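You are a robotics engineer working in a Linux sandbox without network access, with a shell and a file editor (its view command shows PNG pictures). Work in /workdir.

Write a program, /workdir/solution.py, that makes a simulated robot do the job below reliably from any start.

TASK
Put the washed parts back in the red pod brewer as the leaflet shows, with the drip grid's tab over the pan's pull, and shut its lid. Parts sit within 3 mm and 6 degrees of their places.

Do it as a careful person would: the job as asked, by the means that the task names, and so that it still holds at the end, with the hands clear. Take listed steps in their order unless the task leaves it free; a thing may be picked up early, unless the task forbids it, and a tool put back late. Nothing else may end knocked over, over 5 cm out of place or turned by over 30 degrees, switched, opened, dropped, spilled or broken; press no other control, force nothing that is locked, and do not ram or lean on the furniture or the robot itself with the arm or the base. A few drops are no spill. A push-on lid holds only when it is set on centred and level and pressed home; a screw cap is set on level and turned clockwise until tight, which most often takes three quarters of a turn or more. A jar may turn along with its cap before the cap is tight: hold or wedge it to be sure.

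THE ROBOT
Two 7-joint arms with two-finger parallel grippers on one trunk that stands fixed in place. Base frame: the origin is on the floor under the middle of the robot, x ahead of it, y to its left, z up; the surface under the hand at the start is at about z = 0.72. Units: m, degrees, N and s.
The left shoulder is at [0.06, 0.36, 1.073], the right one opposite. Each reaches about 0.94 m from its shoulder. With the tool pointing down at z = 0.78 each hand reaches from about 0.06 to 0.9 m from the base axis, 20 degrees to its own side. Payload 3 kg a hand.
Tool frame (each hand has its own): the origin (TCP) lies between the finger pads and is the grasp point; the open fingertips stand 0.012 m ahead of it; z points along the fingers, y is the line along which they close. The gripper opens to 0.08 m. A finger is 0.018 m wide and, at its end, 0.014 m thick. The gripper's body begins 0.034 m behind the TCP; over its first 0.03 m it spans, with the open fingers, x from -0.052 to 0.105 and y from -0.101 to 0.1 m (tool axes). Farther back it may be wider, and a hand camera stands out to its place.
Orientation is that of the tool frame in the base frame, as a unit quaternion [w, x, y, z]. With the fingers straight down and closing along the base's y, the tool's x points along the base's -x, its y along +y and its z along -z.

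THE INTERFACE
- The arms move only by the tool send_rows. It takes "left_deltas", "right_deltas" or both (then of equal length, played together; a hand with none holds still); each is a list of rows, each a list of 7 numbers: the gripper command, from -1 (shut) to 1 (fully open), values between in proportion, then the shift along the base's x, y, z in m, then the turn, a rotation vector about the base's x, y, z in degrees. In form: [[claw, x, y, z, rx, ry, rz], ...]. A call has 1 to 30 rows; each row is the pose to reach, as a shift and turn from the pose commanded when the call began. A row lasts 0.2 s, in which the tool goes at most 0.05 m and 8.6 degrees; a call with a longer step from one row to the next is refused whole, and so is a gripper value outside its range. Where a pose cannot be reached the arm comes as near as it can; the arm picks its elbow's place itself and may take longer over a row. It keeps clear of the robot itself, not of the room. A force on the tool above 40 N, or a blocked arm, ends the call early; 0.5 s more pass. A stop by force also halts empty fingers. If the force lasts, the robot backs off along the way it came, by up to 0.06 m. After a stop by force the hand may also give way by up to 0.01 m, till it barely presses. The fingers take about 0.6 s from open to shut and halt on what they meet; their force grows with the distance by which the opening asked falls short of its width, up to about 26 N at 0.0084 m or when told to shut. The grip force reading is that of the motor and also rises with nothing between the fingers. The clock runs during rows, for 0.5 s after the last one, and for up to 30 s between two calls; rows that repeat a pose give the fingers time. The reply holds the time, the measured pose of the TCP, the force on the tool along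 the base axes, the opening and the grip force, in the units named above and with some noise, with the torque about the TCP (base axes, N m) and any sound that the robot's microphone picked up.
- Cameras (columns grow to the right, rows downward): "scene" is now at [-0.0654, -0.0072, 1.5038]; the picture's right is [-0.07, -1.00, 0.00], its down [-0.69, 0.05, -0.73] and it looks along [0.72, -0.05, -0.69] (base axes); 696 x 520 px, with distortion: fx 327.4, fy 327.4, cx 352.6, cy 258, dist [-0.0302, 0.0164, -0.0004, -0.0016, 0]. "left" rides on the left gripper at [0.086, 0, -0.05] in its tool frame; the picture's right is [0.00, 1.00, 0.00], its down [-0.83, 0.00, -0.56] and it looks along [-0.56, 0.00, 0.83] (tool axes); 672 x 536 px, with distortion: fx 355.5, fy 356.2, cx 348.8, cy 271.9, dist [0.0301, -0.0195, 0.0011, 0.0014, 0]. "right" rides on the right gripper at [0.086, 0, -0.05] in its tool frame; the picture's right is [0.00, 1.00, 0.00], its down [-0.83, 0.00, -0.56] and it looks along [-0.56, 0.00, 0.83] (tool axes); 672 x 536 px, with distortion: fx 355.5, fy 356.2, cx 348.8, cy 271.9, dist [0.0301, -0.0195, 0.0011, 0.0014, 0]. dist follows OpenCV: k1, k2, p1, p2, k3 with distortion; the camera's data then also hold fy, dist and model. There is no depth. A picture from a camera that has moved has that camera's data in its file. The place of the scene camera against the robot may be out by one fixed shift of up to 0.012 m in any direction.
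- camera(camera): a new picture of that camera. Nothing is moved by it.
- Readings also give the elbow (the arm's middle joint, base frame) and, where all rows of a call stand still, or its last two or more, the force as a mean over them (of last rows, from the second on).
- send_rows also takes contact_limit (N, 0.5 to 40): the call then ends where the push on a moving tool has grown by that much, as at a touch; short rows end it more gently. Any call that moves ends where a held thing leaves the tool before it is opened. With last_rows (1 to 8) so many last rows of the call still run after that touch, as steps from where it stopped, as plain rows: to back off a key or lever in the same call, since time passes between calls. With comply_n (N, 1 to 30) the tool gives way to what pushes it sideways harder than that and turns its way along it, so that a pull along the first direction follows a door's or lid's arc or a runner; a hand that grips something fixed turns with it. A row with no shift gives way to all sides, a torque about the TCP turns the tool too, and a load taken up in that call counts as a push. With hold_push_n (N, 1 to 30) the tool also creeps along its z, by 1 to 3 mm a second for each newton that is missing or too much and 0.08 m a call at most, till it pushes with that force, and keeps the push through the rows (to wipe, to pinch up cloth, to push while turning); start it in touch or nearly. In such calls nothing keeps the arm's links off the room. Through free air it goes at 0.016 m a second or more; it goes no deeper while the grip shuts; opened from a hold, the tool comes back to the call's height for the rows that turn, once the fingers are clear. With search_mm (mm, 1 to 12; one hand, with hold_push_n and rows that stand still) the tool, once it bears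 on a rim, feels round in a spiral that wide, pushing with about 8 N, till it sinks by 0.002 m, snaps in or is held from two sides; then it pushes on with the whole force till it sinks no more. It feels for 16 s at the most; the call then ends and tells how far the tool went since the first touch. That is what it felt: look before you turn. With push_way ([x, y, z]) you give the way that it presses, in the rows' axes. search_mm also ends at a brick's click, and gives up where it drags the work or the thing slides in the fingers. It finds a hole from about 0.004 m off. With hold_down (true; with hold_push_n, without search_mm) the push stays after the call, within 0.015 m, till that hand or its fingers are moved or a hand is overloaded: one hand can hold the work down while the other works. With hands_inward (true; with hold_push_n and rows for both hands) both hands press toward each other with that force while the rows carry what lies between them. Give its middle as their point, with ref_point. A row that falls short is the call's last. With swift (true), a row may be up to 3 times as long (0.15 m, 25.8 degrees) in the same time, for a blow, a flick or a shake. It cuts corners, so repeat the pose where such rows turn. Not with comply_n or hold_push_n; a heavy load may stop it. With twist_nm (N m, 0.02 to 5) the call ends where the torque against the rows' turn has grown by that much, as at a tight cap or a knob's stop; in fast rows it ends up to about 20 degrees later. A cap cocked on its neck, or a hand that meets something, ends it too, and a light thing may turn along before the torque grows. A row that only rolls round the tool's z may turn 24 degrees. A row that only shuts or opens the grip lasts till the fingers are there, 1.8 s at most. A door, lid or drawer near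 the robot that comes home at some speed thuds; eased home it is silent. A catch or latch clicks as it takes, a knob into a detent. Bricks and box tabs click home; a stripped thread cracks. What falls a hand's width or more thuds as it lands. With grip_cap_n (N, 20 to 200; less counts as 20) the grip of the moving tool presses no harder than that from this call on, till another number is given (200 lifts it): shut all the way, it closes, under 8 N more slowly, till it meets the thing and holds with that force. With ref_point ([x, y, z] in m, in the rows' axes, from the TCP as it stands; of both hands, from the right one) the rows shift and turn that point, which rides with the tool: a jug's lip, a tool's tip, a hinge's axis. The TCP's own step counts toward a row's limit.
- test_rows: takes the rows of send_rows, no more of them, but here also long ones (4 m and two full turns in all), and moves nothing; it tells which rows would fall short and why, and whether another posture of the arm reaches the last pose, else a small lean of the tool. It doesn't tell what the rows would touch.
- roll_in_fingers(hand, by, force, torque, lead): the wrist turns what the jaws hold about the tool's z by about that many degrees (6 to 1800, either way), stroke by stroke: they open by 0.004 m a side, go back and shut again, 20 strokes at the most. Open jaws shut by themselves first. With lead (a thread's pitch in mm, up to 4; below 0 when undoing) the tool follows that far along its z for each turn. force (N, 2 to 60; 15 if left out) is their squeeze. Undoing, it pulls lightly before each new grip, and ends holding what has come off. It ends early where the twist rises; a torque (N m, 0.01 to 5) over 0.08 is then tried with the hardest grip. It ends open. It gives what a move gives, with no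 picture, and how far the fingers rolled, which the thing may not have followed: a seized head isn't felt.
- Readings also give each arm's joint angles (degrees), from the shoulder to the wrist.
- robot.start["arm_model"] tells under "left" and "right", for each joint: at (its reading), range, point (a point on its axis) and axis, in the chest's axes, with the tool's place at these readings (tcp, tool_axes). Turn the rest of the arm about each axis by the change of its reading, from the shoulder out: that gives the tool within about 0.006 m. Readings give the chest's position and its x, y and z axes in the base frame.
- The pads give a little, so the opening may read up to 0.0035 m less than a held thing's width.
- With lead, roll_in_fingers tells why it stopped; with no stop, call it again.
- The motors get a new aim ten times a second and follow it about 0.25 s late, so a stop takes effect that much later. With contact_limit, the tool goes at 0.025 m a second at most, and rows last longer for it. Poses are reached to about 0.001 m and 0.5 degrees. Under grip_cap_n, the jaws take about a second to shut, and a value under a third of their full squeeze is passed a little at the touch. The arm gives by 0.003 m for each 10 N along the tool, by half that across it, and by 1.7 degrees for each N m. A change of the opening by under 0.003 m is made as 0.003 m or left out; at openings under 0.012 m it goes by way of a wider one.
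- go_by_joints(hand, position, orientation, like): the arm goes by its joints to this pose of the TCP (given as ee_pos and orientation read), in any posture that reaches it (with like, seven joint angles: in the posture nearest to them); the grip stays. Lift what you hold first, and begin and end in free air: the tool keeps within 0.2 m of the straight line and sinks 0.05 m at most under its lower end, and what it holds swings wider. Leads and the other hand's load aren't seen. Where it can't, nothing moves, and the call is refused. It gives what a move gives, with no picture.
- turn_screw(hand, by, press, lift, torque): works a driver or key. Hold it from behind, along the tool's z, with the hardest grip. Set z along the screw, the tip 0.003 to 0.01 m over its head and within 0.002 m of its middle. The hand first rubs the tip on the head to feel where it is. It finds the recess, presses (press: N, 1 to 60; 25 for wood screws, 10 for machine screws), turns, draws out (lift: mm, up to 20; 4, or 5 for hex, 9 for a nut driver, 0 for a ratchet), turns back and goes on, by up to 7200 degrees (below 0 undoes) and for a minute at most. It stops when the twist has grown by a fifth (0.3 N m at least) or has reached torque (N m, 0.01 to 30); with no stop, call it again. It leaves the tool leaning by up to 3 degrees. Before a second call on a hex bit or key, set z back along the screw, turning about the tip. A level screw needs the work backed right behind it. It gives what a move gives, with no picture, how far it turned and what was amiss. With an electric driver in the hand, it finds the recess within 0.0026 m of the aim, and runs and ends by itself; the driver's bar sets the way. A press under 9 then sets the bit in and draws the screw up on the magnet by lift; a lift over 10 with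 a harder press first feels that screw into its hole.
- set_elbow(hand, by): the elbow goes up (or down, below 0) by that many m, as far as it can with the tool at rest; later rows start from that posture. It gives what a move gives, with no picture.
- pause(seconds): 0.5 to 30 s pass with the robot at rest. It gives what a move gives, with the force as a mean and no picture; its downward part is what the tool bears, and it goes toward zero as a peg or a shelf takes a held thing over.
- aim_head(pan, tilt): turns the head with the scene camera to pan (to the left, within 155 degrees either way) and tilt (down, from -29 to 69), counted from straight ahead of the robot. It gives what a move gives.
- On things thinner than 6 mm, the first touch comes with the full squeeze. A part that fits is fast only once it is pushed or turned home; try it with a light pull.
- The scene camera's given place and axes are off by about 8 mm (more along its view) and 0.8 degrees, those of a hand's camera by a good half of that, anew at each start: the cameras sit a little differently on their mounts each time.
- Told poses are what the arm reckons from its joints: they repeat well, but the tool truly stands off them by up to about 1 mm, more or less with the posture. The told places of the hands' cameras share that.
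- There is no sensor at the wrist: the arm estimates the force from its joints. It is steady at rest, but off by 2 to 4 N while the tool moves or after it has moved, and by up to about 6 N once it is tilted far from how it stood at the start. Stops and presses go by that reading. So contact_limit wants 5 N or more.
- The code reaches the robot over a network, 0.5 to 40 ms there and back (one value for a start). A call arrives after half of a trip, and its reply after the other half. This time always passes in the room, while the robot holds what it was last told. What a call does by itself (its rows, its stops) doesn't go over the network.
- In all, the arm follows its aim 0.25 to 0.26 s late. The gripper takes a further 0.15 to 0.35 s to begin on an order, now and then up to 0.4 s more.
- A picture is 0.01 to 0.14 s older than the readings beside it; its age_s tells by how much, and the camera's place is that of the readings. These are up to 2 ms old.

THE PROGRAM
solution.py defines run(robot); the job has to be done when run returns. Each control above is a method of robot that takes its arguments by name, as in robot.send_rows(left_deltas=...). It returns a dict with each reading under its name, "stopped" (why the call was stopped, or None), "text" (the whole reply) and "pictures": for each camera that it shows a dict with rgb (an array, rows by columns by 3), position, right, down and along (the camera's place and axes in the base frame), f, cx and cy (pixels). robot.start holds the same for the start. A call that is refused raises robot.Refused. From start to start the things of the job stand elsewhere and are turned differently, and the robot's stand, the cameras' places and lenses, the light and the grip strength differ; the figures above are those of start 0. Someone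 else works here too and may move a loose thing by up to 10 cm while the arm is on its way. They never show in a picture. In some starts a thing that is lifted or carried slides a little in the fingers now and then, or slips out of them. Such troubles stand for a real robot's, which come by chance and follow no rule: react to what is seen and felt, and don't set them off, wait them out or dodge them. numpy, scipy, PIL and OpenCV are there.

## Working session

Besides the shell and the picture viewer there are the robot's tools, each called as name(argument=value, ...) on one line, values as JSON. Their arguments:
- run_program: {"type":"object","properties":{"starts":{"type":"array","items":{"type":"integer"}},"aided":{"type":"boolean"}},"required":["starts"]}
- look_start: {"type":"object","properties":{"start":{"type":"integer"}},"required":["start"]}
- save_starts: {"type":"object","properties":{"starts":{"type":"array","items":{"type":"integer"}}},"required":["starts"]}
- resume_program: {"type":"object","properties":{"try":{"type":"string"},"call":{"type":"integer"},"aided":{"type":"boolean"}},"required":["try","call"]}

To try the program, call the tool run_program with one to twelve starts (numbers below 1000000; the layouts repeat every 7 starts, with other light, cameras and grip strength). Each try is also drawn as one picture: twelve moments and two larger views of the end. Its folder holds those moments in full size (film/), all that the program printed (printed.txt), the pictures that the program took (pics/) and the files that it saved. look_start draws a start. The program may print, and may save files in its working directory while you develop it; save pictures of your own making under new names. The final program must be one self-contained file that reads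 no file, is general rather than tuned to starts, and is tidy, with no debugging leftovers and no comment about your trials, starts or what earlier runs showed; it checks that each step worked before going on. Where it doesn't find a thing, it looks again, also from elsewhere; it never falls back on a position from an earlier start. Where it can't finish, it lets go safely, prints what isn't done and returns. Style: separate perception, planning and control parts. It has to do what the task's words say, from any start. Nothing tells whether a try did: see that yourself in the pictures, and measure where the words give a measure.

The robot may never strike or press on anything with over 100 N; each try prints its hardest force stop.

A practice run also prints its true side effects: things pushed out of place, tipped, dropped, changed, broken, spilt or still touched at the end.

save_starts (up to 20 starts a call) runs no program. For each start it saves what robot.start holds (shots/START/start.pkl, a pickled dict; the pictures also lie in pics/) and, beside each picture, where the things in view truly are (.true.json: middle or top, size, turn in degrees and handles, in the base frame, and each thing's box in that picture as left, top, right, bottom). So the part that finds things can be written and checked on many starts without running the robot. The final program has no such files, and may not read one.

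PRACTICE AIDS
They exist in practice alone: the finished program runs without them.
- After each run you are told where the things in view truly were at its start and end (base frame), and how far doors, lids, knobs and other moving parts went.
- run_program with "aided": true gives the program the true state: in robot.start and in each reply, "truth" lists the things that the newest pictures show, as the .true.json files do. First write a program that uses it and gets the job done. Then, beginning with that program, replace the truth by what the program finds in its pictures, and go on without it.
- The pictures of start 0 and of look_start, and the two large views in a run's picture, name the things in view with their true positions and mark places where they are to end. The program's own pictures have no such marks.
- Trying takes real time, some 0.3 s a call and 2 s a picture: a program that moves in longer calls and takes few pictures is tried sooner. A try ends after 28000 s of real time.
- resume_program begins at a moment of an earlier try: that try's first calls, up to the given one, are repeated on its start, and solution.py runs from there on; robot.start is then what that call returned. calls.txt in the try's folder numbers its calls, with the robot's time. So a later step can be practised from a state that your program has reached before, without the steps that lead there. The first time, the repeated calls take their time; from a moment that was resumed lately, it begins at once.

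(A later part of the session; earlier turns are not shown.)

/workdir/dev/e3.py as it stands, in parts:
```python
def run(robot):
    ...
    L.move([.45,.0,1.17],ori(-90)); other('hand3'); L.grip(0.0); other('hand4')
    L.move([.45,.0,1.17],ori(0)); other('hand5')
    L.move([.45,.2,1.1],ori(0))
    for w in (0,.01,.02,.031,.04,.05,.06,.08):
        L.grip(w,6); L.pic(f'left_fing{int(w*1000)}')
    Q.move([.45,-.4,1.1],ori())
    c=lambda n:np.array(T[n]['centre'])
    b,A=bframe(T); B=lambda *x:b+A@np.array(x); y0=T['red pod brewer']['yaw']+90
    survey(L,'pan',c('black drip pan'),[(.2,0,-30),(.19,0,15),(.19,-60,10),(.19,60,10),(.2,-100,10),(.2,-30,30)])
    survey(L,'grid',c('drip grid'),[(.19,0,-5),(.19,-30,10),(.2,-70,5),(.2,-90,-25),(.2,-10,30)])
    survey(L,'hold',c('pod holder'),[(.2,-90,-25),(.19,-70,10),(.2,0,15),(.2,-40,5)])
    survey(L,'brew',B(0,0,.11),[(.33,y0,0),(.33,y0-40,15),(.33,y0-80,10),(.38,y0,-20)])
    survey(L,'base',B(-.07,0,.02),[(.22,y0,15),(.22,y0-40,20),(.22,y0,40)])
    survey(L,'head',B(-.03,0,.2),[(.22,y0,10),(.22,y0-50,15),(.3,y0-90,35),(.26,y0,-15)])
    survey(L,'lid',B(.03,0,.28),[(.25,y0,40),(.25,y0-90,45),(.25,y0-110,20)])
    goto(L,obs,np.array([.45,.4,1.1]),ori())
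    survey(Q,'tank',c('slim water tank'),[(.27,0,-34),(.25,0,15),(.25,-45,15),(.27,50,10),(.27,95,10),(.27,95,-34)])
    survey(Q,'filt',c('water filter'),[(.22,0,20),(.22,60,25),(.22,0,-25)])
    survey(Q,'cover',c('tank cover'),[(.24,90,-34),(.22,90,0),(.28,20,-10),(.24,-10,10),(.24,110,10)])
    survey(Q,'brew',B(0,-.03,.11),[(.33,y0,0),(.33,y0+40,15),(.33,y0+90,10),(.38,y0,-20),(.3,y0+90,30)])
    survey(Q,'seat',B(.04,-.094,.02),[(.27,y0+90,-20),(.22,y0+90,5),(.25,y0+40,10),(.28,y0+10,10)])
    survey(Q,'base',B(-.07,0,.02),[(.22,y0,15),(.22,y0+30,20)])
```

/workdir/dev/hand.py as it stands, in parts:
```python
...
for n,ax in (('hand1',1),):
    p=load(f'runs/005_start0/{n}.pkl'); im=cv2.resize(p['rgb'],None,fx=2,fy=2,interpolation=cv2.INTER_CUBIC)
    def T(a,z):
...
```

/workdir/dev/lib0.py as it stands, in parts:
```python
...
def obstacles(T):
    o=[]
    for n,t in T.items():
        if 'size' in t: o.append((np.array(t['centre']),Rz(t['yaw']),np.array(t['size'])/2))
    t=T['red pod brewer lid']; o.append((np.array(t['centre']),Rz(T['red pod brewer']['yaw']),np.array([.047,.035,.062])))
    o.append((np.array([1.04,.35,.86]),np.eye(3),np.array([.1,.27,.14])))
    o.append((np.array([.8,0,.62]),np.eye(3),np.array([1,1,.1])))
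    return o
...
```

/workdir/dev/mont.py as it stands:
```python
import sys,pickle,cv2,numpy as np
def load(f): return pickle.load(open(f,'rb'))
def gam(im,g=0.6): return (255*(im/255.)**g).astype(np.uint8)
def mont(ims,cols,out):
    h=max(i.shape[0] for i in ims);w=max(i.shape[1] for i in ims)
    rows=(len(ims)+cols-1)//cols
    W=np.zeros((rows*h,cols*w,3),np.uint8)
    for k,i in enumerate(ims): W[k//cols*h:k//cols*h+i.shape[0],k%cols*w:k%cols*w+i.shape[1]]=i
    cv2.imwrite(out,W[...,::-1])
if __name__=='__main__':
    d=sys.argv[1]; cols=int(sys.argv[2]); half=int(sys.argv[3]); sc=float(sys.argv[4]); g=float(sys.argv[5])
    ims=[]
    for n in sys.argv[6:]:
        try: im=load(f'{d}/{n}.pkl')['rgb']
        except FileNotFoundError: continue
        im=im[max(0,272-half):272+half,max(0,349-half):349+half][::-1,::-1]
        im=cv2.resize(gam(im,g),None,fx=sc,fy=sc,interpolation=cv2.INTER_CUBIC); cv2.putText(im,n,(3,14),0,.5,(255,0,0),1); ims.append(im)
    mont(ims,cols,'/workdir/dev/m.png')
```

View /workdir/dev/m1.png

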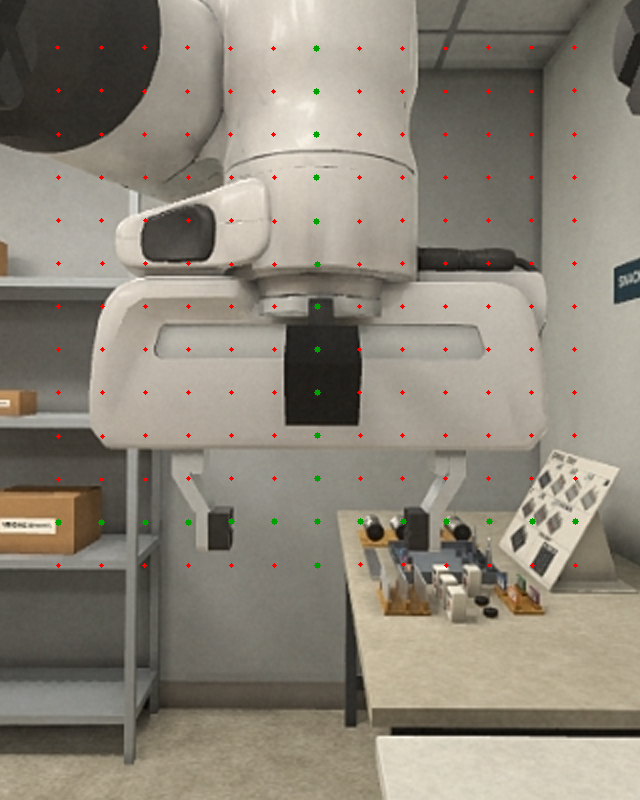

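View /workdir/dev/m.png

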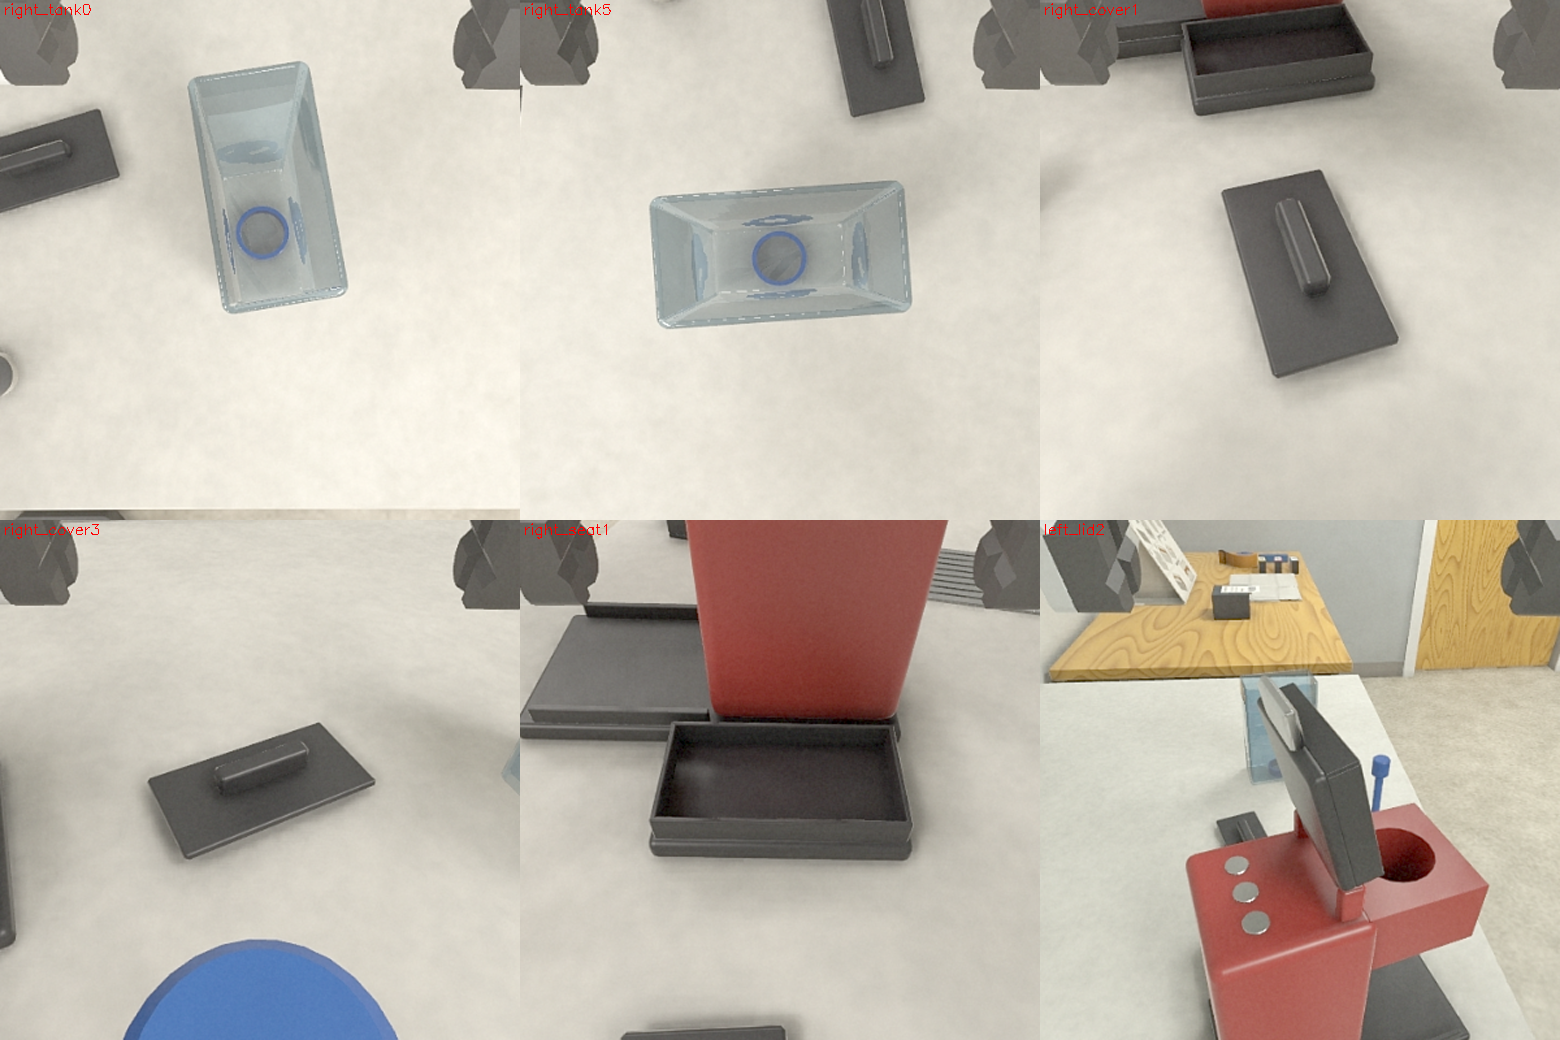

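```bash
cd /workdir; mkdir -p src; cat > src/a_geometry.py <<'E'
"""Reassembles the red pod brewer: pan, grid, tank, filter, cover, pod holder, then the lid.

Perception fits solid models of the parts to the edges in the hand cameras' pictures, planning
picks grips and collision-free ways, and control moves the arms under force limits. Every part is
measured in the fingers before it goes in, and measured again in its place after it is let go.
Units are metres, degrees and newtons; a pose is a 4 x 4 matrix.
"""
import itertools

import cv2
import numpy as np
from scipy.spatial.transform import Rotation

# ======================================================================================
# Geometry
# ======================================================================================

UP = np.array([0.0, 0.0, 1.0])


def pose(position=(0, 0, 0), rotation=None):
    result = np.eye(4)
    result[:3, 3] = position
    if rotation is not None:
        result[:3, :3] = rotation
    return result


def shift(x=0.0, y=0.0, z=0.0):
    return pose((x, y, z))


def turn(axis, degrees):
    return pose(rotation=Rotation.from_euler(axis, degrees, degrees=True).as_matrix())


def flat(x, y, z, yaw):
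    return shift(x, y, z) @ turn("z", yaw)


def inverse(frame):
    back = frame[:3, :3].T
    return pose(-back @ frame[:3, 3], back)


def apply(frame, points):
    return np.asarray(points) @ frame[:3, :3].T + frame[:3, 3]


def from_twist(vector):
    """The pose for a shift and a rotation vector (radians)."""
    return pose(vector[:3], Rotation.from_rotvec(vector[3:]).as_matrix())


def to_twist(frame):
    return np.r_[frame[:3, 3], Rotation.from_matrix(frame[:3, :3]).as_rotvec()]


def yaw_of(frame):
    return float(np.degrees(np.arctan2(frame[1, 0], frame[0, 0])))


def tilt_of(frame):
    return float(np.degrees(np.arccos(np.clip(frame[2, 2], -1, 1))))


def gap_between(a, b):
    """Distance and angle between two poses."""
    twist = to_twist(inverse(a) @ b)
    return float(np.linalg.norm(twist[:3])), float(np.degrees(np.linalg.norm(twist[3:])))


def wrap(angle, period=360.0):
    return (angle + period / 2) % period - period / 2


def unit(vectors):
    return vectors / np.maximum(np.linalg.norm(vectors, axis=-1, keepdims=True), 1e-12)


def dot(a, b):
    return np.einsum("...i,...i->...", a, b)


def spread(metres, degrees):
    """Standard deviations of a twist, each given as one number or one for each axis."""
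    return np.r_[np.broadcast_to(metres, 3), np.radians(np.broadcast_to(degrees, 3))]


E
cat > src/b_shapes.py <<'E'
# ======================================================================================
# Perception: models of the things
# ======================================================================================

COLOURS = {
    "table": (0.76, 0.76, 0.73), "black": (0.16, 0.16, 0.16), "red": (0.50, 0.13, 0.12),
    "blue": (0.14, 0.24, 0.56), "steel": (0.55, 0.56, 0.55), "cream": (0.72, 0.71, 0.65),
    "shade": (0.35, 0.35, 0.33), "glass": (0.60, 0.72, 0.78), "robot": (np.nan,) * 3,
}


class Shape:
    """Boxes and upright cylinders, with sample points along the edges that can be seen.

    An outline sample lies on the axis of a rounded edge between two faces and counts where the
    edge is a silhouette. A mark is a border between two colours on a surface.
    """

    def __init__(self, spacing=0.004):
        self.spacing = spacing
        self.solids = []
        self._parts = []

    def _add(self, point, tangent, first, second, radius=0.0, side=0.0, cue=(0, 0, 0)):
        columns = [np.broadcast_to(v, point.shape) for v in (point, tangent, first, second, cue)]
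        self._parts.append(np.column_stack(columns + [np.full((len(point), 2), (radius, side))]))

    def _along(self, start, end):
        start, end = np.asarray(start, float), np.asarray(end, float)
        count = max(1, round(np.linalg.norm(end - start) / self.spacing))
        steps = (np.arange(count) + 0.5) / count
        return start + steps[:, None] * (end - start), unit(end - start)

    def _around(self, radius):
        count = round(2 * np.pi * radius / self.spacing)
        angles = 2 * np.pi * np.arange(count) / count
        radial = np.column_stack([np.cos(angles), np.sin(angles), 0 * angles])
        return radial, np.cross(UP, radial)

    def box(self, x, y, z, colour, bevel=0.0, outline=True):
        low, high = np.sort([x, y, z]).T
        self.solids.append((False, low, high, colour))
        inner, axes = np.array([low + bevel, high - bevel]), np.eye(3)
        for axis, i, j in itertools.product(range(3 if outline else 0), (0, 1), (0, 1)):
            a, b = (axis + 1) % 3, (axis + 2) % 3
            ends = inner.copy()
            ends[:, a], ends[:, b] = inner[i, a], inner[j, b]
            self._add(*self._along(*ends), (2 * i - 1) * axes[a], (2 * j - 1) * axes[b], bevel)
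        return self

    def walls(self, x, y, z, thickness, colour):
        for sign, wall_x, wall_y in zip((1, -1), x, y):
            self.box((wall_x, wall_x + sign * thickness), y, z, colour)
            self.box(x, (wall_y, wall_y + sign * thickness), z, colour)
        return self

    def cylinder(self, radius, z, colour, bevel=0.0, outline=True):
        self.solids.append((True, np.array([-radius, -radius, z[0]]), np.array([radius, radius, z[1]]), colour))
        radial, tangent = self._around(radius)
        for sign, height in zip((-1, 1), z if outline else ()):
            centre = (radius - bevel) * radial + (height - sign * bevel) * UP
            self._add(centre, tangent, radial, sign * UP, bevel)
            self._add(*self._along((z[0] + bevel) * UP, (z[1] - bevel) * UP), 0, 0, radius, sign)
        return self

    def line_mark(self, start, end, across, before, beyond):
        """On a top face: the colour changes from `before` to `beyond` in the direction `across`."""
        self._add(*self._along(start, end), across, UP, cue=np.subtract(COLOURS[beyond], COLOURS[before]))
        return self

    def ring_mark(self, centre, radius, inside, outside):
        radial, tangent = self._around(radius)
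        self._add(centre + radius * radial, tangent, radial, UP, cue=np.subtract(COLOURS[outside], COLOURS[inside]))
        return self

    def band_mark(self, radius, height, below, above):
        radial, tangent = self._around(radius)
        self._add(radius * radial + height * UP, tangent, UP, radial, cue=np.subtract(COLOURS[above], COLOURS[below]))
        return self

    def done(self):
        table = np.vstack(self._parts) if self._parts else np.zeros((0, 17))
        self.point, self.tangent, self.first, self.second, self.cue = np.split(table[:, :15], 5, axis=1)
        self.radius, self.side = table[:, 15], table[:, 16]
        self.is_mark = self.cue.any(axis=1)
        self.is_round, self.low, self.high = (np.array([s[i] for s in self.solids]) for i in range(3))
        self.colours = np.array([COLOURS[s[3]] for s in self.solids])
        self.is_glass = self.solids[0][3] == "glass"
        return self

    def hit(self, eye, rays):
        """Distance along each ray to the first solid that it meets, and that solid's colour."""
        with np.errstate(divide="ignore", invalid="ignore"):
            ends = (np.stack([self.low, self.high]) - eye)[:, None] / rays[None, :, None]
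        near, far = ends.min(axis=0).max(axis=2), ends.max(axis=0).min(axis=2)
        if self.is_round.any():
            a, b = dot(rays[:, :2], rays[:, :2])[:, None] + 1e-12, (rays[:, :2] @ eye[:2])[:, None]
            root = b * b - a * (eye[:2] @ eye[:2] - self.high[:, 0] ** 2)
            half = np.sqrt(np.maximum(root, 0))
            near = np.where(self.is_round, np.maximum(near, (-b - half) / a), near)
            far = np.where(self.is_round, np.minimum(far, (-b + half) / a), far)
        near = np.where((near < far) & (near > 0), near, np.inf)
        return near.min(axis=1), self.colours[near.argmin(axis=1)]

    def distance(self, points):
        """Distance from each point to the nearest solid."""
        beyond = np.abs(points[:, None] - (self.low + self.high) / 2) - (self.high - self.low) / 2
        beyond = np.maximum(beyond, 0)
        across = np.hypot(beyond[..., 0], beyond[..., 1])
        radial = np.maximum(np.hypot(points[:, 0], points[:, 1])[:, None] - self.high[:, 0], 0)
        return np.hypot(np.where(self.is_round, radial, across), beyond[..., 2]).min(axis=1)


def both(half):
    return -half, half


class Body:
    """A shape at a pose in the base frame."""

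    def __init__(self, shape, frame):
        self.shape, self.frame = shape, frame


E
cat > src/d_vision.py <<'E'
# ======================================================================================
# Perception: pictures and edges
# ======================================================================================

MOUNT = pose((0.086, 0, -0.05), np.array([[0, 1, 0], [-0.8264, 0, -0.5631], [-0.5631, 0, 0.8264]]).T)


def finger_shape(gap):
    """What the fingers hide from their own camera, in the tool frame."""
    shape = Shape()
    for sign in (1, -1):
        inner = gap / 2 - 0.002
        shape.box(both(0.012), (sign * inner, sign * (inner + 0.020)), (-0.015, 0.014), "robot", outline=False)
        shape.box(both(0.014), (sign * inner, sign * (inner + 0.034)), (-0.040, -0.004), "robot", outline=False)
    return shape.done()


class View:
    """A picture from a hand camera. `error` is that camera's pose relative to its told pose."""

    def __init__(self, picture, gap, error):
        self.rgb = picture["rgb"].astype(np.float32) / 255
        axes = np.column_stack([picture["right"], picture["down"], picture["along"]])
        self.told = pose(picture["position"], Rotation.from_matrix(axes).as_matrix())
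        self.tool = self.told @ inverse(MOUNT)
        self.error = error
        self.focal = np.array([picture["f"], picture.get("fy", picture["f"])])
        self.centre = np.array([picture["cx"], picture["cy"]])
        self.lens = np.asarray(picture.get("dist", np.zeros(5)), float)
        self.fingers = Body(finger_shape(gap), self.tool)

    @property
    def camera(self):
        return self.told @ self.error

    def pixels(self, local):
        """Projects points that are given in the camera's frame."""
        k1, k2, p1, p2, k3 = self.lens
        depth = np.maximum(local[..., 2], 1e-3)
        x, y = np.clip(local[..., 0] / depth, -1.3, 1.3), np.clip(local[..., 1] / depth, -1.3, 1.3)
        r2 = x * x + y * y
        gain = 1 + r2 * (k1 + r2 * (k2 + r2 * k3)) + 2 * (p1 * y + p2 * x)
        return np.stack([x * gain + p2 * r2, y * gain + p1 * r2], axis=-1) * self.focal + self.centre

    def project(self, points):
        return self.pixels(apply(inverse(self.camera), points))

    def shows(self, pixels, margin=6):
        return ((pixels >= margin) & (pixels < np.array(self.rgb.shape[1::-1]) - margin)).all(axis=-1)

    def sample(self, pixels):
        grid = pixels.astype(np.float32)
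        return cv2.remap(self.rgb, grid[..., 0], grid[..., 1], cv2.INTER_LINEAR, borderMode=cv2.BORDER_REPLICATE)


def trace(eye, targets, bodies):
    """Depth and colour of what is seen toward each target, and the depth of glass on the way."""
    rays = unit(targets - eye)
    depth, glass = np.full((2, len(rays)), np.inf)
    colour = np.tile(COLOURS["table"], (len(rays), 1))
    for body in bodies:
        reach, tone = body.shape.hit(apply(inverse(body.frame), eye), rays @ body.frame[:3, :3])
        if body.shape.is_glass:
            glass = np.minimum(glass, reach)
        else:
            colour[reach < depth] = tone[reach < depth]
            depth = np.minimum(depth, reach)
    colour[glass < depth] *= COLOURS["glass"]
    return depth, colour, glass


class Edges:
    """The edge samples of a body that a view should show, with the colour step across each."""

    def __init__(self, view, body, others=(), stride=1):
        shape, camera = body.shape, view.camera
        eye = apply(inverse(body.frame), camera[:3, 3])
        index = np.arange(0, len(shape.point), stride)
        point, tangent, first, second = (a[index] for a in (shape.point, shape.tangent, shape.first, shape.second))
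        radius, side, is_mark = shape.radius[index, None], shape.side[index], shape.is_mark[index]
        sight = eye - point
        sight_across = sight - dot(sight, tangent)[:, None] * tangent
        lateral = unit(np.cross(tangent, sight_across))
        lateral *= np.where(side != 0, side, np.sign(dot(lateral, first + second * ~is_mark[:, None])))[:, None]
        sine = np.minimum(radius / np.linalg.norm(sight_across, axis=1, keepdims=True), 1)
        normal = sine * unit(sight_across) + np.sqrt(1 - sine ** 2) * lateral
        on_outline = (dot(normal, first) >= 0) & (dot(normal, second) >= 0)
        keep = np.where(is_mark, dot(unit(sight), second) > 0.2, on_outline)
        surface = point + radius * normal
        keep &= view.shows(view.project(apply(body.frame, surface)))
        corner = np.where(side[:, None] != 0, surface, point + radius * (first + second))
        index, surface, corner, lateral, tangent, is_mark = (
            a[keep] for a in (index, surface, corner, lateral, tangent, is_mark))

        distance = np.linalg.norm(corner - eye, axis=1)
        probes = np.vstack([corner - 0.0004 * lateral, corner + 0.0004 * lateral, corner + 0.0018 * lateral])
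        depth, colour, glass = trace(camera[:3, 3], apply(body.frame, probes), [body, view.fingers, *others])
        colour = colour.reshape(3, -1, 3)
        cover = (depth if shape.is_glass else np.minimum(depth, glass)).reshape(3, -1)
        cue = np.where(is_mark[:, None], shape.cue[index], colour[1] - colour[0])
        keep = (cover[:2] > distance - 0.004).all(axis=0) & ~np.isnan(colour).any(axis=(0, 2))
        keep &= is_mark | (np.abs(colour[2] - colour[1]).max(axis=1) < 0.1)
        keep &= np.linalg.norm(cue, axis=1) > 0.15

        self.view, self.body = view, body
        self.index, self.local, self.cue = index[keep], surface[keep], cue[keep]
        self.points = apply(body.frame, self.local)
        self.pixel = view.project(self.points)
        self.along = unit(view.project(self.points + 1e-3 * tangent[keep] @ body.frame[:3, :3].T) - self.pixel)
        outward = view.project(self.points + 1e-3 * lateral[keep] @ body.frame[:3, :3].T) - self.pixel
        self.normal = self.along[:, ::-1] * (1, -1)
        self.normal *= np.sign(dot(self.normal, outward))[:, None]

    def __len__(self):
        return len(self.index)

    def search(self, reach):
        """Finds each edge in the picture, within `reach` pixels of where it is expected."""
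        self.offset, self.found = np.zeros(len(self)), np.zeros(len(self), bool)
        if not len(self):
            return self
        steps = np.arange(-reach - 3, reach + 3.01, 0.5)
        line = self.pixel[:, None] + steps[:, None] * self.normal[:, None]
        colours = sum(self.view.sample(line + s * self.along[:, None]) for s in (-2, -1, 0, 1, 2)) / 5
        signal = dot(colours, (self.cue / dot(self.cue, self.cue)[:, None])[:, None])
        kernel = np.arange(-5, 6) * np.exp(-np.arange(-5, 6) ** 2 / 8)
        slope = cv2.filter2D(signal, -1, kernel[None] / kernel[6:].sum())[:, 5:-5]
        steps = steps[6:-6]
        left, middle, right = slope[:, :-2], slope[:, 1:-1], slope[:, 2:]
        merit = np.where((middle >= left) & (middle > right), np.minimum(middle, 0.6), 0)
        pick = np.arange(len(self)), (merit * np.exp(-(steps / reach) ** 2)).argmax(axis=1)
        bend = np.minimum(left[pick] - 2 * middle[pick] + right[pick], -1e-9)
        self.strength = merit[pick]
        self.found = self.strength > 0.15
        self.offset = np.where(self.found, steps[pick[1]] + 0.25 * (left[pick] - right[pick]) / bend, 0)
        return self

    def gradient(self):
        """How far each sample moves across its edge, in pixels for each metre of a base-frame shift."""
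        camera = self.view.camera
        local = apply(inverse(camera), self.points)
        across = self.normal * self.view.focal / local[:, 2:]
        return np.column_stack([across, -dot(across, local[:, :2]) / local[:, 2]]) @ camera[:3, :3].T


E
cat > dev/params.py <<'E'
D=dict(
 b_x=.105,b_y=.0565,b_z=.010,b_r=.003,
 c_x0=.001,c_x1=.1015,c_y=.049,c_z=.2,c_r=.005,
 h_x0=-.077,h_y=.045,h_z0=.15,h_z1=.2,
 w_x=-.038,w_r=.027,
 r_x0=-.0945,r_y0=.050,r_y1=.054,r_z=.018,
 s_x0=-.019,s_x1=.0987,s_y=-.1284,
 t_x0=-.017,t_x1=.096,t_y0=-.1255,t_y1=-.0615,t_z=.024,
 p_x0=.0075,p_x1=.0255,p_y0=.032,p_y1=.042,p_z=.226,
 u_x0=-.074,u_y=.042,u_z=.146,
 pan_x=.055,pan_y=.0475,pan_z=.026,pull_x=-.080,pull_y=.015,pull_z0=.008,pull_z1=.022,pull_r=.002,
 g_x=.051,g_y=.0435,g_z=.002,g_pitch=.0095,g_w=.0016,g_s0=-.037,g_s1=.044,tab_x0=-.047,tab_x1=-.043,tab_y=.016,tab_z=.02,
 k_x=.052,k_y=.027,k_z=.16,k_r=.003,so_r=.0195,so_ri=.017,so_z=.015,
 f_r=.016,f_b0=.008,f_b1=.022,f_z=.04,f_sr=.005,f_kr=.010,f_k0=.126,f_k1=.146,f_kb=.002,
 v_x=.053,v_y=.028,v_z0=.008,v_z1=.011,v_r=.001,v_px=.048,v_py=.023,v_hx=.025,v_hy=.006,v_hz=.027,
 o_r=.0255,o_ri=.021,o_z=.064,o_b=.001,
 l_x0=-.094,l_x1=-.005,l_y=.045,l_z0=-.018,l_z1=.006,l_r=.002,lh_x=-.116,lh_y=.021,lh_z0=-.004,lh_z1=.002,
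)
def shapes(D,Shape,both):
    globals().update(D)
    S={}
    b=Shape(.005).box(both(b_x),both(b_y),(0,b_z),'black',b_r).box((c_x0,c_x1),both(c_y),(b_z,c_z),'red',c_r).box((h_x0,c_x0+.005),both(h_y),(h_z0,h_z1),'red')
    b.box((u_x0,c_x0),both(u_y),(u_z,h_z0),'black')
    b.ring_mark((w_x,0,h_z1),w_r,'black','red')
    for s in (1,-1):
        b.box((r_x0,c_x0),(s*r_y0,s*r_y1),(b_z,r_z),'black',.001).box((p_x0,p_x1),(s*p_y0,s*p_y1),(c_z,p_z),'red',.002)
    b.box((s_x0,s_x1),(s_y,-.05),(0,b_z),'black',b_r).walls((t_x0,t_x1),(t_y0,t_y1),(b_z,t_z),.0025,'black')
    S['brewer']=b
    S['pan']=Shape().walls(both(pan_x),both(pan_y),(0,pan_z),.0025,'black').box(both(pan_x),both(pan_y),(0,.002),'black',outline=False).box((pull_x,-pan_x+.002),both(pull_y),(pull_z0,pull_z1),'black',pull_r)
    g=Shape().box(both(g_x),both(g_y),(0,g_z),'steel').box((tab_x0,tab_x1),both(tab_y),(g_z,tab_z),'steel',.001)
    for k in range(8):
        y=(k-3.5)*g_pitch
        for s in (1,-1): g.line_mark((g_s0,y+s*g_w,g_z),(g_s1,y+s*g_w,g_z),(0,s,0),'shade','steel')
        g.line_mark((g_s0,y-g_w,g_z),(g_s0,y+g_w,g_z),(-1,0,0),'shade','steel').line_mark((g_s1,y-g_w,g_z),(g_s1,y+g_w,g_z),(1,0,0),'shade','steel')
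    S['grid']=g
    S['tank']=Shape().box(both(k_x),both(k_y),(0,k_z),'glass',k_r)
    S['filter']=Shape(.002).cylinder(f_r,(0,f_b0),'cream',.002).cylinder(f_r,(f_b0,f_b1),'black').cylinder(f_r,(f_b1,f_z),'cream',.003).cylinder(f_sr,(f_z,f_k0),'blue').cylinder(f_kr,(f_k0,f_k1),'blue',f_kb)
    S['cover']=Shape().box(both(v_x),both(v_y),(v_z0,v_z1),'black',v_r).box(both(v_px),both(v_py),(0,v_z0),'black').box(both(v_hx),both(v_hy),(v_z1,v_hz),'black',.002)
    S['holder']=Shape(.002).cylinder(o_r,(0,o_z),'cream',o_b).ring_mark((0,0,o_z),o_ri,'shade','cream')
    S['lid']=Shape().box((l_x0,l_x1),both(l_y),(l_z0,l_z1),'black',l_r).box((lh_x,l_x0),both(lh_y),(lh_z0,lh_z1),'steel',.002)
    return {k:v.done() for k,v in S.items()}
E
cat > dev/dims.py <<'E'
import sys,glob,pickle,json,os
sys.path.insert(0,'/workdir/dev')
for f in ('a_geometry','b_shapes','d_vision'): exec(open(f'/workdir/src/{f}.py').read())
import params
from mont import mont,gam
NAMES={'red pod brewer':'brewer','pod holder':'holder','slim water tank':'tank','water filter':'filter','tank cover':'cover','black drip pan':'pan','drip grid':'grid'}
OFF={'brewer':(0,.0355),'pan':(.0125,0)}
def true_frames(things):
    F={}
    for t in things:
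        n=NAMES.get(t['name'])
        if n: F[n]=flat(*t['centre'][:2],t['foot_top_z'][0],t['yaw']+90)@shift(*OFF.get(n,(0,0)))
    return F
def draw(view,edges,sc=2,g=.7,crop=True):
    im=cv2.resize(gam((view.rgb*255).astype(np.uint8),g),None,fx=sc,fy=sc,interpolation=cv2.INTER_CUBIC)
    for e in edges:
        for i,p in enumerate(e.pixel):
            q=(p+.5)*sc-.5; ok=e.found[i] and abs(e.offset[i])<1
            cv2.circle(im,tuple(np.round(q*8).astype(int)),10,(0,255,0) if ok else ((255,255,0) if e.found[i] else (255,0,255)),-1,cv2.LINE_AA,3)
    if crop:
        P=np.vstack([e.pixel for e in edges]); c=(P.min(0)+P.max(0))/2*sc; h=260
        c=np.clip(c,h,np.array(im.shape[1::-1])-h).astype(int); im=im[c[1]-h:c[1]+h,c[0]-h:c[0]+h]
    return np.ascontiguousarray(im[::-1,::-1])
RUNS={'004_start2':2,'005_start0':0,'005_start1':1}
def loadall():
    out=[]
    for r,s in RUNS.items():
        th=json.load(open(f'/workdir/shots/{s}/pics/000_scene.true.json'))['things']
        V={}
        for f in sorted(glob.glob(f'/workdir/runs/{r}/*_*.pkl')):
            n=os.path.basename(f)[:-4]
            if 'fing' in n: continue
            p=pickle.load(open(f,'rb')); v=View(p,p['gap'],np.eye(4)); v.hand=n.split('_')[0]; v.own=np.eye(4); V[n]=v
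        out.append(dict(name=r,F=true_frames(th),V=V,M={'left':np.eye(4),'right':np.eye(4)},dz=0.))
    return out
LID=shift(.017,0,.219)@turn('y',105)
def bodies(R,S):
    B={n:Body(S[n],F) for n,F in R['F'].items()}; B['lid']=Body(S['lid'],R['F']['brewer']@LID); return B
def solve(runs,D,free,reach,use=None,verbose=True):
    S=params.shapes(D,Shape,both); dS={}
    for k in free:
        for h in (1e-5,-1e-5):
            S2=params.shapes({**D,k:D[k]+h},Shape,both)
            if all(len(S2[n].point)==len(S[n].point) for n in S): break
        dS[k]={n:((S2[n].point-S[n].point)/h,(S2[n].radius-S[n].radius)/h) for n in S if np.abs(S2[n].point-S[n].point).max()+np.abs(S2[n].radius-S[n].radius).max()>0}
    col={};prior=[];val=[]
    def add(key,sig,cur=None):
        col[key]=len(prior); prior.extend(sig); val.extend(np.zeros(len(sig)) if cur is None else cur)
    for k in free: add(k,[.002])
    for R in runs:
        r=R['name']; add((r,'dz'),[.002],[R['dz']])
        for h in R['M']: add((r,h),spread(.005,.5),to_twist(R['M'][h])); add((r,h,'bias'),[.3],[R.setdefault('bias'+h,0.)]); add((r,h,'off'),[.0005]*3,R.setdefault('off'+h,np.zeros(3)))
        for n in R['F']: add((r,n),[.01,.01,.1 if n not in('filter','holder') else 1e-6])
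        for vn,v in R['V'].items(): add((r,vn),spread(.0003,.04),to_twist(v.own))
    N=len(prior); blocks=[]; stats={}
    for R in runs:
        r=R['name']; B=bodies(R,S)
        for vn,v in R['V'].items():
            v.error=inverse(v.told)@shift(*R['off'+v.hand])@v.told@R['M'][v.hand]@v.own; v.E=[]
            for n,b in B.items():
                if use and n not in use: continue
                if np.linalg.norm(b.frame[:3,3]-v.camera[:3,3])>(.5 if n in('brewer','lid') else .36): continue
                e=Edges(v,b,[o for o in B.values() if o is not b]).search(reach)
                if len(e)<10: continue
                e.name=n; v.E.append(e); g=e.gradient(); cam=v.camera; rb='brewer' if n=='lid' else n
                Jc=-np.hstack([g@cam[:3,:3],np.cross(e.points-cam[:3,3],g)@cam[:3,:3]])
                cols=[];Js=[]
                def put(key,J): J=J.reshape(len(e),-1); cols.extend(range(col[key],col[key]+J.shape[1])); Js.append(J)
                put((r,v.hand),Jc);put((r,vn),Jc);put((r,'dz'),g[:,2]);put((r,v.hand,'off'),-g)
                sg=np.sign(e.cue.sum(1))*(~b.shape.is_mark[e.index]); put((r,v.hand,'bias'),sg)
                put((r,rb),np.column_stack([g[:,:2],np.cross(e.points-B[rb].frame[:3,3],g)[:,2]]))
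                gl=g@b.frame[:3,:3]
                for k in free:
                    if n in dS[k]:
                        dp,dr=dS[k][n]; put(k,dot(gl,dp[e.index])+dr[e.index]*np.linalg.norm(gl,axis=1))
                res=e.offset-sg*R['bias'+v.hand]
                blocks.append((np.array(cols),np.hstack(Js)[e.found],res[e.found]))
                stats.setdefault(n,[]).append(np.where(e.found,res,np.nan))
    x=np.zeros(N); prior=np.array(prior); val=np.array(val)
    for c in (reach/2,reach/3,max(.5,reach/5),max(.4,reach/6)):
        H=np.diag(1/prior**2); bb=-val/prior**2
        for cols,J,res in blocks:
            w=1/(1+((res-J@x[cols])/c)**2)/1.0
            H[np.ix_(cols,cols)]+=J.T@(J*w[:,None]); bb[cols]+=J.T@(w*res)
        x=np.linalg.solve(H,bb)
    sd=np.sqrt(np.diag(np.linalg.inv(H)))
    for k in free: D[k]+=x[col[k]]
    for R in runs:
        r=R['name']; G=lambda key,n:x[col[key]:col[key]+n]; dz=G((r,'dz'),1)[0]; R['dz']+=dz
        for h in R['M']: R['M'][h]=R['M'][h]@from_twist(G((r,h),6)); R['bias'+h]+=G((r,h,'bias'),1)[0]; R['off'+h]=R['off'+h]+G((r,h,'off'),3)
        for n in R['F']: d=G((r,n),3); R['F'][n]=shift(d[0],d[1],dz)@R['F'][n]@turn('z',np.degrees(d[2]))
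        for vn,v in R['V'].items(): v.own=v.own@from_twist(G((r,vn),6))
    if verbose: print(reach,' '.join(f"{n}:{np.mean(np.abs(np.concatenate(s))<1):.2f}/{np.nanmedian(np.abs(np.concatenate(s))):.2f}" for n,s in stats.items()))
    return {k:sd[col[k]] for k in free}
def report(runs,D,sd):
    print(' '.join(f"{k}={D[k]*1000:.1f}({s*1000:.1f})" for k,s in sd.items()))
    for R in runs:
        print(R['name'],'dz',round(R['dz']*1000,2),*[(h,np.round(to_twist(R['M'][h])*[1e3,1e3,1e3,57.3,57.3,57.3],2).tolist(),round(R['bias'+h],2),np.round(R['off'+h]*1e3,2).tolist()) for h in R['M']])
        o=np.array([to_twist(v.own) for v in R['V'].values()]); print('   own rms',np.round(o.std(0)*[1e3,1e3,1e3,57.3,57.3,57.3],2))
if __name__=='__main__':
    runs=loadall(); D=dict(params.D)
    T=np.array([to_twist(inverse(pose(p['tcp'],p['R']))@View(p,.08,np.eye(4)).told@inverse(MOUNT)) for p in [pickle.load(open(f,'rb')) for f in glob.glob('/workdir/runs/005_start0/*_*.pkl')]]); print(T.mean(0),T.std(0))
    for reach in (14,10,6): solve(runs,D,[],reach,['brewer','pan','cover','filter'])
    free=[k for k in D if k not in('so_r','so_ri','so_z','c_z_')]
    for reach in (6,5,4,3,3,2.5,2.5): sd=solve(runs,D,free,reach)
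    report(runs,D,sd); pickle.dump((D,[{k:v for k,v in R.items() if k!='V'}|{'own':{n:v.own for n,v in R['V'].items()}} for R in runs]),open('/workdir/dev/dims.pkl','wb'))
    R=runs[1]
    mont([draw(R['V'][n],[e for e in R['V'][n].E if e.name in w],sc) for n,w,sc in [('left_brew1','brewer lid',1.2),('right_brew2','brewer lid',1.2),('left_pan2','pan',1.7),('left_grid1','grid',2),('left_hold1','holder',2.5),('right_tank3','tank',1.7),('right_filt1','filter',1.7),('right_cover3','cover',2.5),('left_lid1','lid',1.5)]],3,'/workdir/dev/m.png')
E
time python3 dev/dims.py
```

```text
[ 3.22098990e-04 -4.23605240e-04 -6.96351306e-05 -1.71826867e-04
  6.47393965e-04  1.04661995e-03] [0.00056113 0.00049181 0.000252   0.00100576 0.00076072 0.00077309]
14 brewer:0.18/2.51 pan:0.12/3.60 filter:0.12/3.44 cover:0.18/2.18
10 brewer:0.68/0.52 pan:0.79/0.47 filter:0.64/0.62 cover:0.85/0.40
6 brewer:0.69/0.47 pan:0.84/0.40 filter:0.65/0.48 cover:0.87/0.38
6 brewer:0.70/0.42 lid:0.22/1.70 holder:0.59/0.78 pan:0.86/0.35 grid:0.29/1.74 filter:0.63/0.35 cover:0.92/0.32 tank:0.31/1.56
5 brewer:0.89/0.16 lid:0.65/0.24 holder:1.00/0.11 pan:0.93/0.16 grid:0.88/0.19 filter:0.91/0.15 cover:0.99/0.12 tank:0.89/0.29
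4 brewer:0.89/0.15 lid:0.67/0.22 holder:1.00/0.11 pan:0.93/0.16 grid:0.90/0.18 filter:0.91/0.11 cover:0.99/0.12 tank:0.91/0.26
3 brewer:0.90/0.15 lid:0.66/0.22 holder:1.00/0.11 pan:0.93/0.16 grid:0.90/0.17 filter:0.91/0.11 cover:0.99/0.12 tank:0.91/0.26
3 brewer:0.90/0.14 lid:0.66/0.22 holder:1.00/0.10 pan:0.93/0.15 grid:0.90/0.17 filter:0.91/0.11 cover:0.99/0.12 tank:0.91/0.26
2.5 brewer:0.90/0.13 lid:0.67/0.22 holder:1.00/0.10 pan:0.93/0.15 grid:0.90/0.17 filter:0.91/0.11 cover:0.99/0.12 tank:0.91/0.26
2.5 brewer:0.90/0.13 lid:0.67/0.21 holder:1.00/0.10 pan:0.93/0.15 grid:0.90/0.17 filter:0.90/0.11 cover:0.99/0.12 tank:0.90/0.26
b_x=104.7(0.1) b_y=55.7(0.1) b_z=12.3(0.1) b_r=3.8(0.2) c_x0=1.2(0.1) c_x1=101.8(0.1) c_y=49.9(0.1) c_z=200.0(0.1) c_r=8.2(0.2) h_x0=-76.8(0.1) h_y=44.9(0.0) h_z0=148.3(0.1) h_z1=199.7(0.1) w_x=-35.1(0.1) w_r=25.8(0.0) r_x0=-92.7(0.2) r_y0=48.8(0.3) r_y1=53.4(0.1) r_z=21.8(0.1) s_x0=-18.8(0.1) s_x1=98.9(0.2) s_y=-127.7(0.1) t_x0=-15.2(0.1) t_x1=95.2(0.1) t_y0=-124.2(0.1) t_y1=-58.6(0.2) t_z=25.4(0.1) p_x0=9.3(0.4) p_x1=24.6(0.2) p_y0=33.4(0.6) p_y1=40.5(0.5) p_z=226.1(2.0) u_x0=-72.8(0.2) u_y=40.3(0.1) u_z=141.1(0.1) pan_x=54.6(0.0) pan_y=47.2(0.0) pan_z=25.5(0.1) pull_x=-79.6(0.1) pull_y=15.5(0.1) pull_z0=7.9(0.3) pull_z1=23.7(0.2) pull_r=3.2(0.5) g_x=51.4(0.1) g_y=43.8(0.0) g_z=2.8(0.1) g_pitch=10.0(0.0) g_w=1.7(0.0) g_s0=-40.1(0.1) g_s1=45.0(0.1) tab_x0=-50.0(0.2) tab_x1=-44.8(1.1) tab_y=15.0(0.7) tab_z=19.8(0.5) k_x=51.8(0.1) k_y=27.1(0.1) k_z=162.2(0.2) k_r=4.2(0.3) f_r=16.0(0.1) f_b0=12.0(0.2) f_b1=28.6(0.2) f_z=39.9(0.3) f_sr=4.9(0.0) f_kr=10.0(0.0) f_k0=125.3(0.2) f_k1=146.2(0.1) f_kb=2.1(0.3) v_x=52.7(0.1) v_y=27.8(0.1) v_z0=6.7(0.4) v_z1=12.4(0.3) v_r=2.8(0.6) v_px=46.8(0.5) v_py=20.9(0.2) v_hx=23.5(2.0) v_hy=4.8(1.6) v_hz=27.2(0.9) o_r=25.3(0.1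) o_ri=21.2(0.0) o_z=64.1(0.1) o_b=0.6(0.2) l_x0=-94.4(0.1) l_x1=-3.6(0.1) l_y=45.1(0.1) l_z0=-19.4(0.1) l_z1=5.3(0.1) l_r=2.7(0.2) lh_x=-116.4(0.1) lh_y=21.9(0.1) lh_z0=-2.3(0.2) lh_z1=4.4(0.2)
004_start2 dz -0.25 ('left', [-0.83, 0.06, 7.28, 0.02, 0.19, -0.39], np.float64(-0.43), [0.41, 0.13, -0.15]) ('right', [0.75, 0.33, 7.09, -0.17, -0.05, 0.6], np.float64(-0.27), [-0.41, -0.13, 0.16])
   own rms [0.14 0.15 0.14 0.01 0.02 0.01]
005_start0 dz -0.14 ('left', [4.79, -3.46, -0.27, -0.35, -0.06, -0.33], np.float64(-0.2), [0.11, -0.33, 0.17]) ('right', [1.48, -3.1, 3.86, -0.36, -0.18, -0.44], np.float64(-0.16), [-0.11, 0.33, -0.16])
   own rms [0.2  0.19 0.22 0.02 0.02 0.02]
005_start1 dz -0.33 ('left', [-2.56, -0.03, 1.55, -0.3, 0.11, 0.09], np.float64(-0.3), [0.23, -0.08, -0.14]) ('right', [-2.96, 0.91, -6.83, -0.25, 0.05, -0.13], np.float64(-0.31), [-0.23, 0.08, 0.16])
   own rms [0.2  0.19 0.2  0.02 0.02 0.03]
real	0m27.154s
user	0m27.748s
sys	0m0.715s
```

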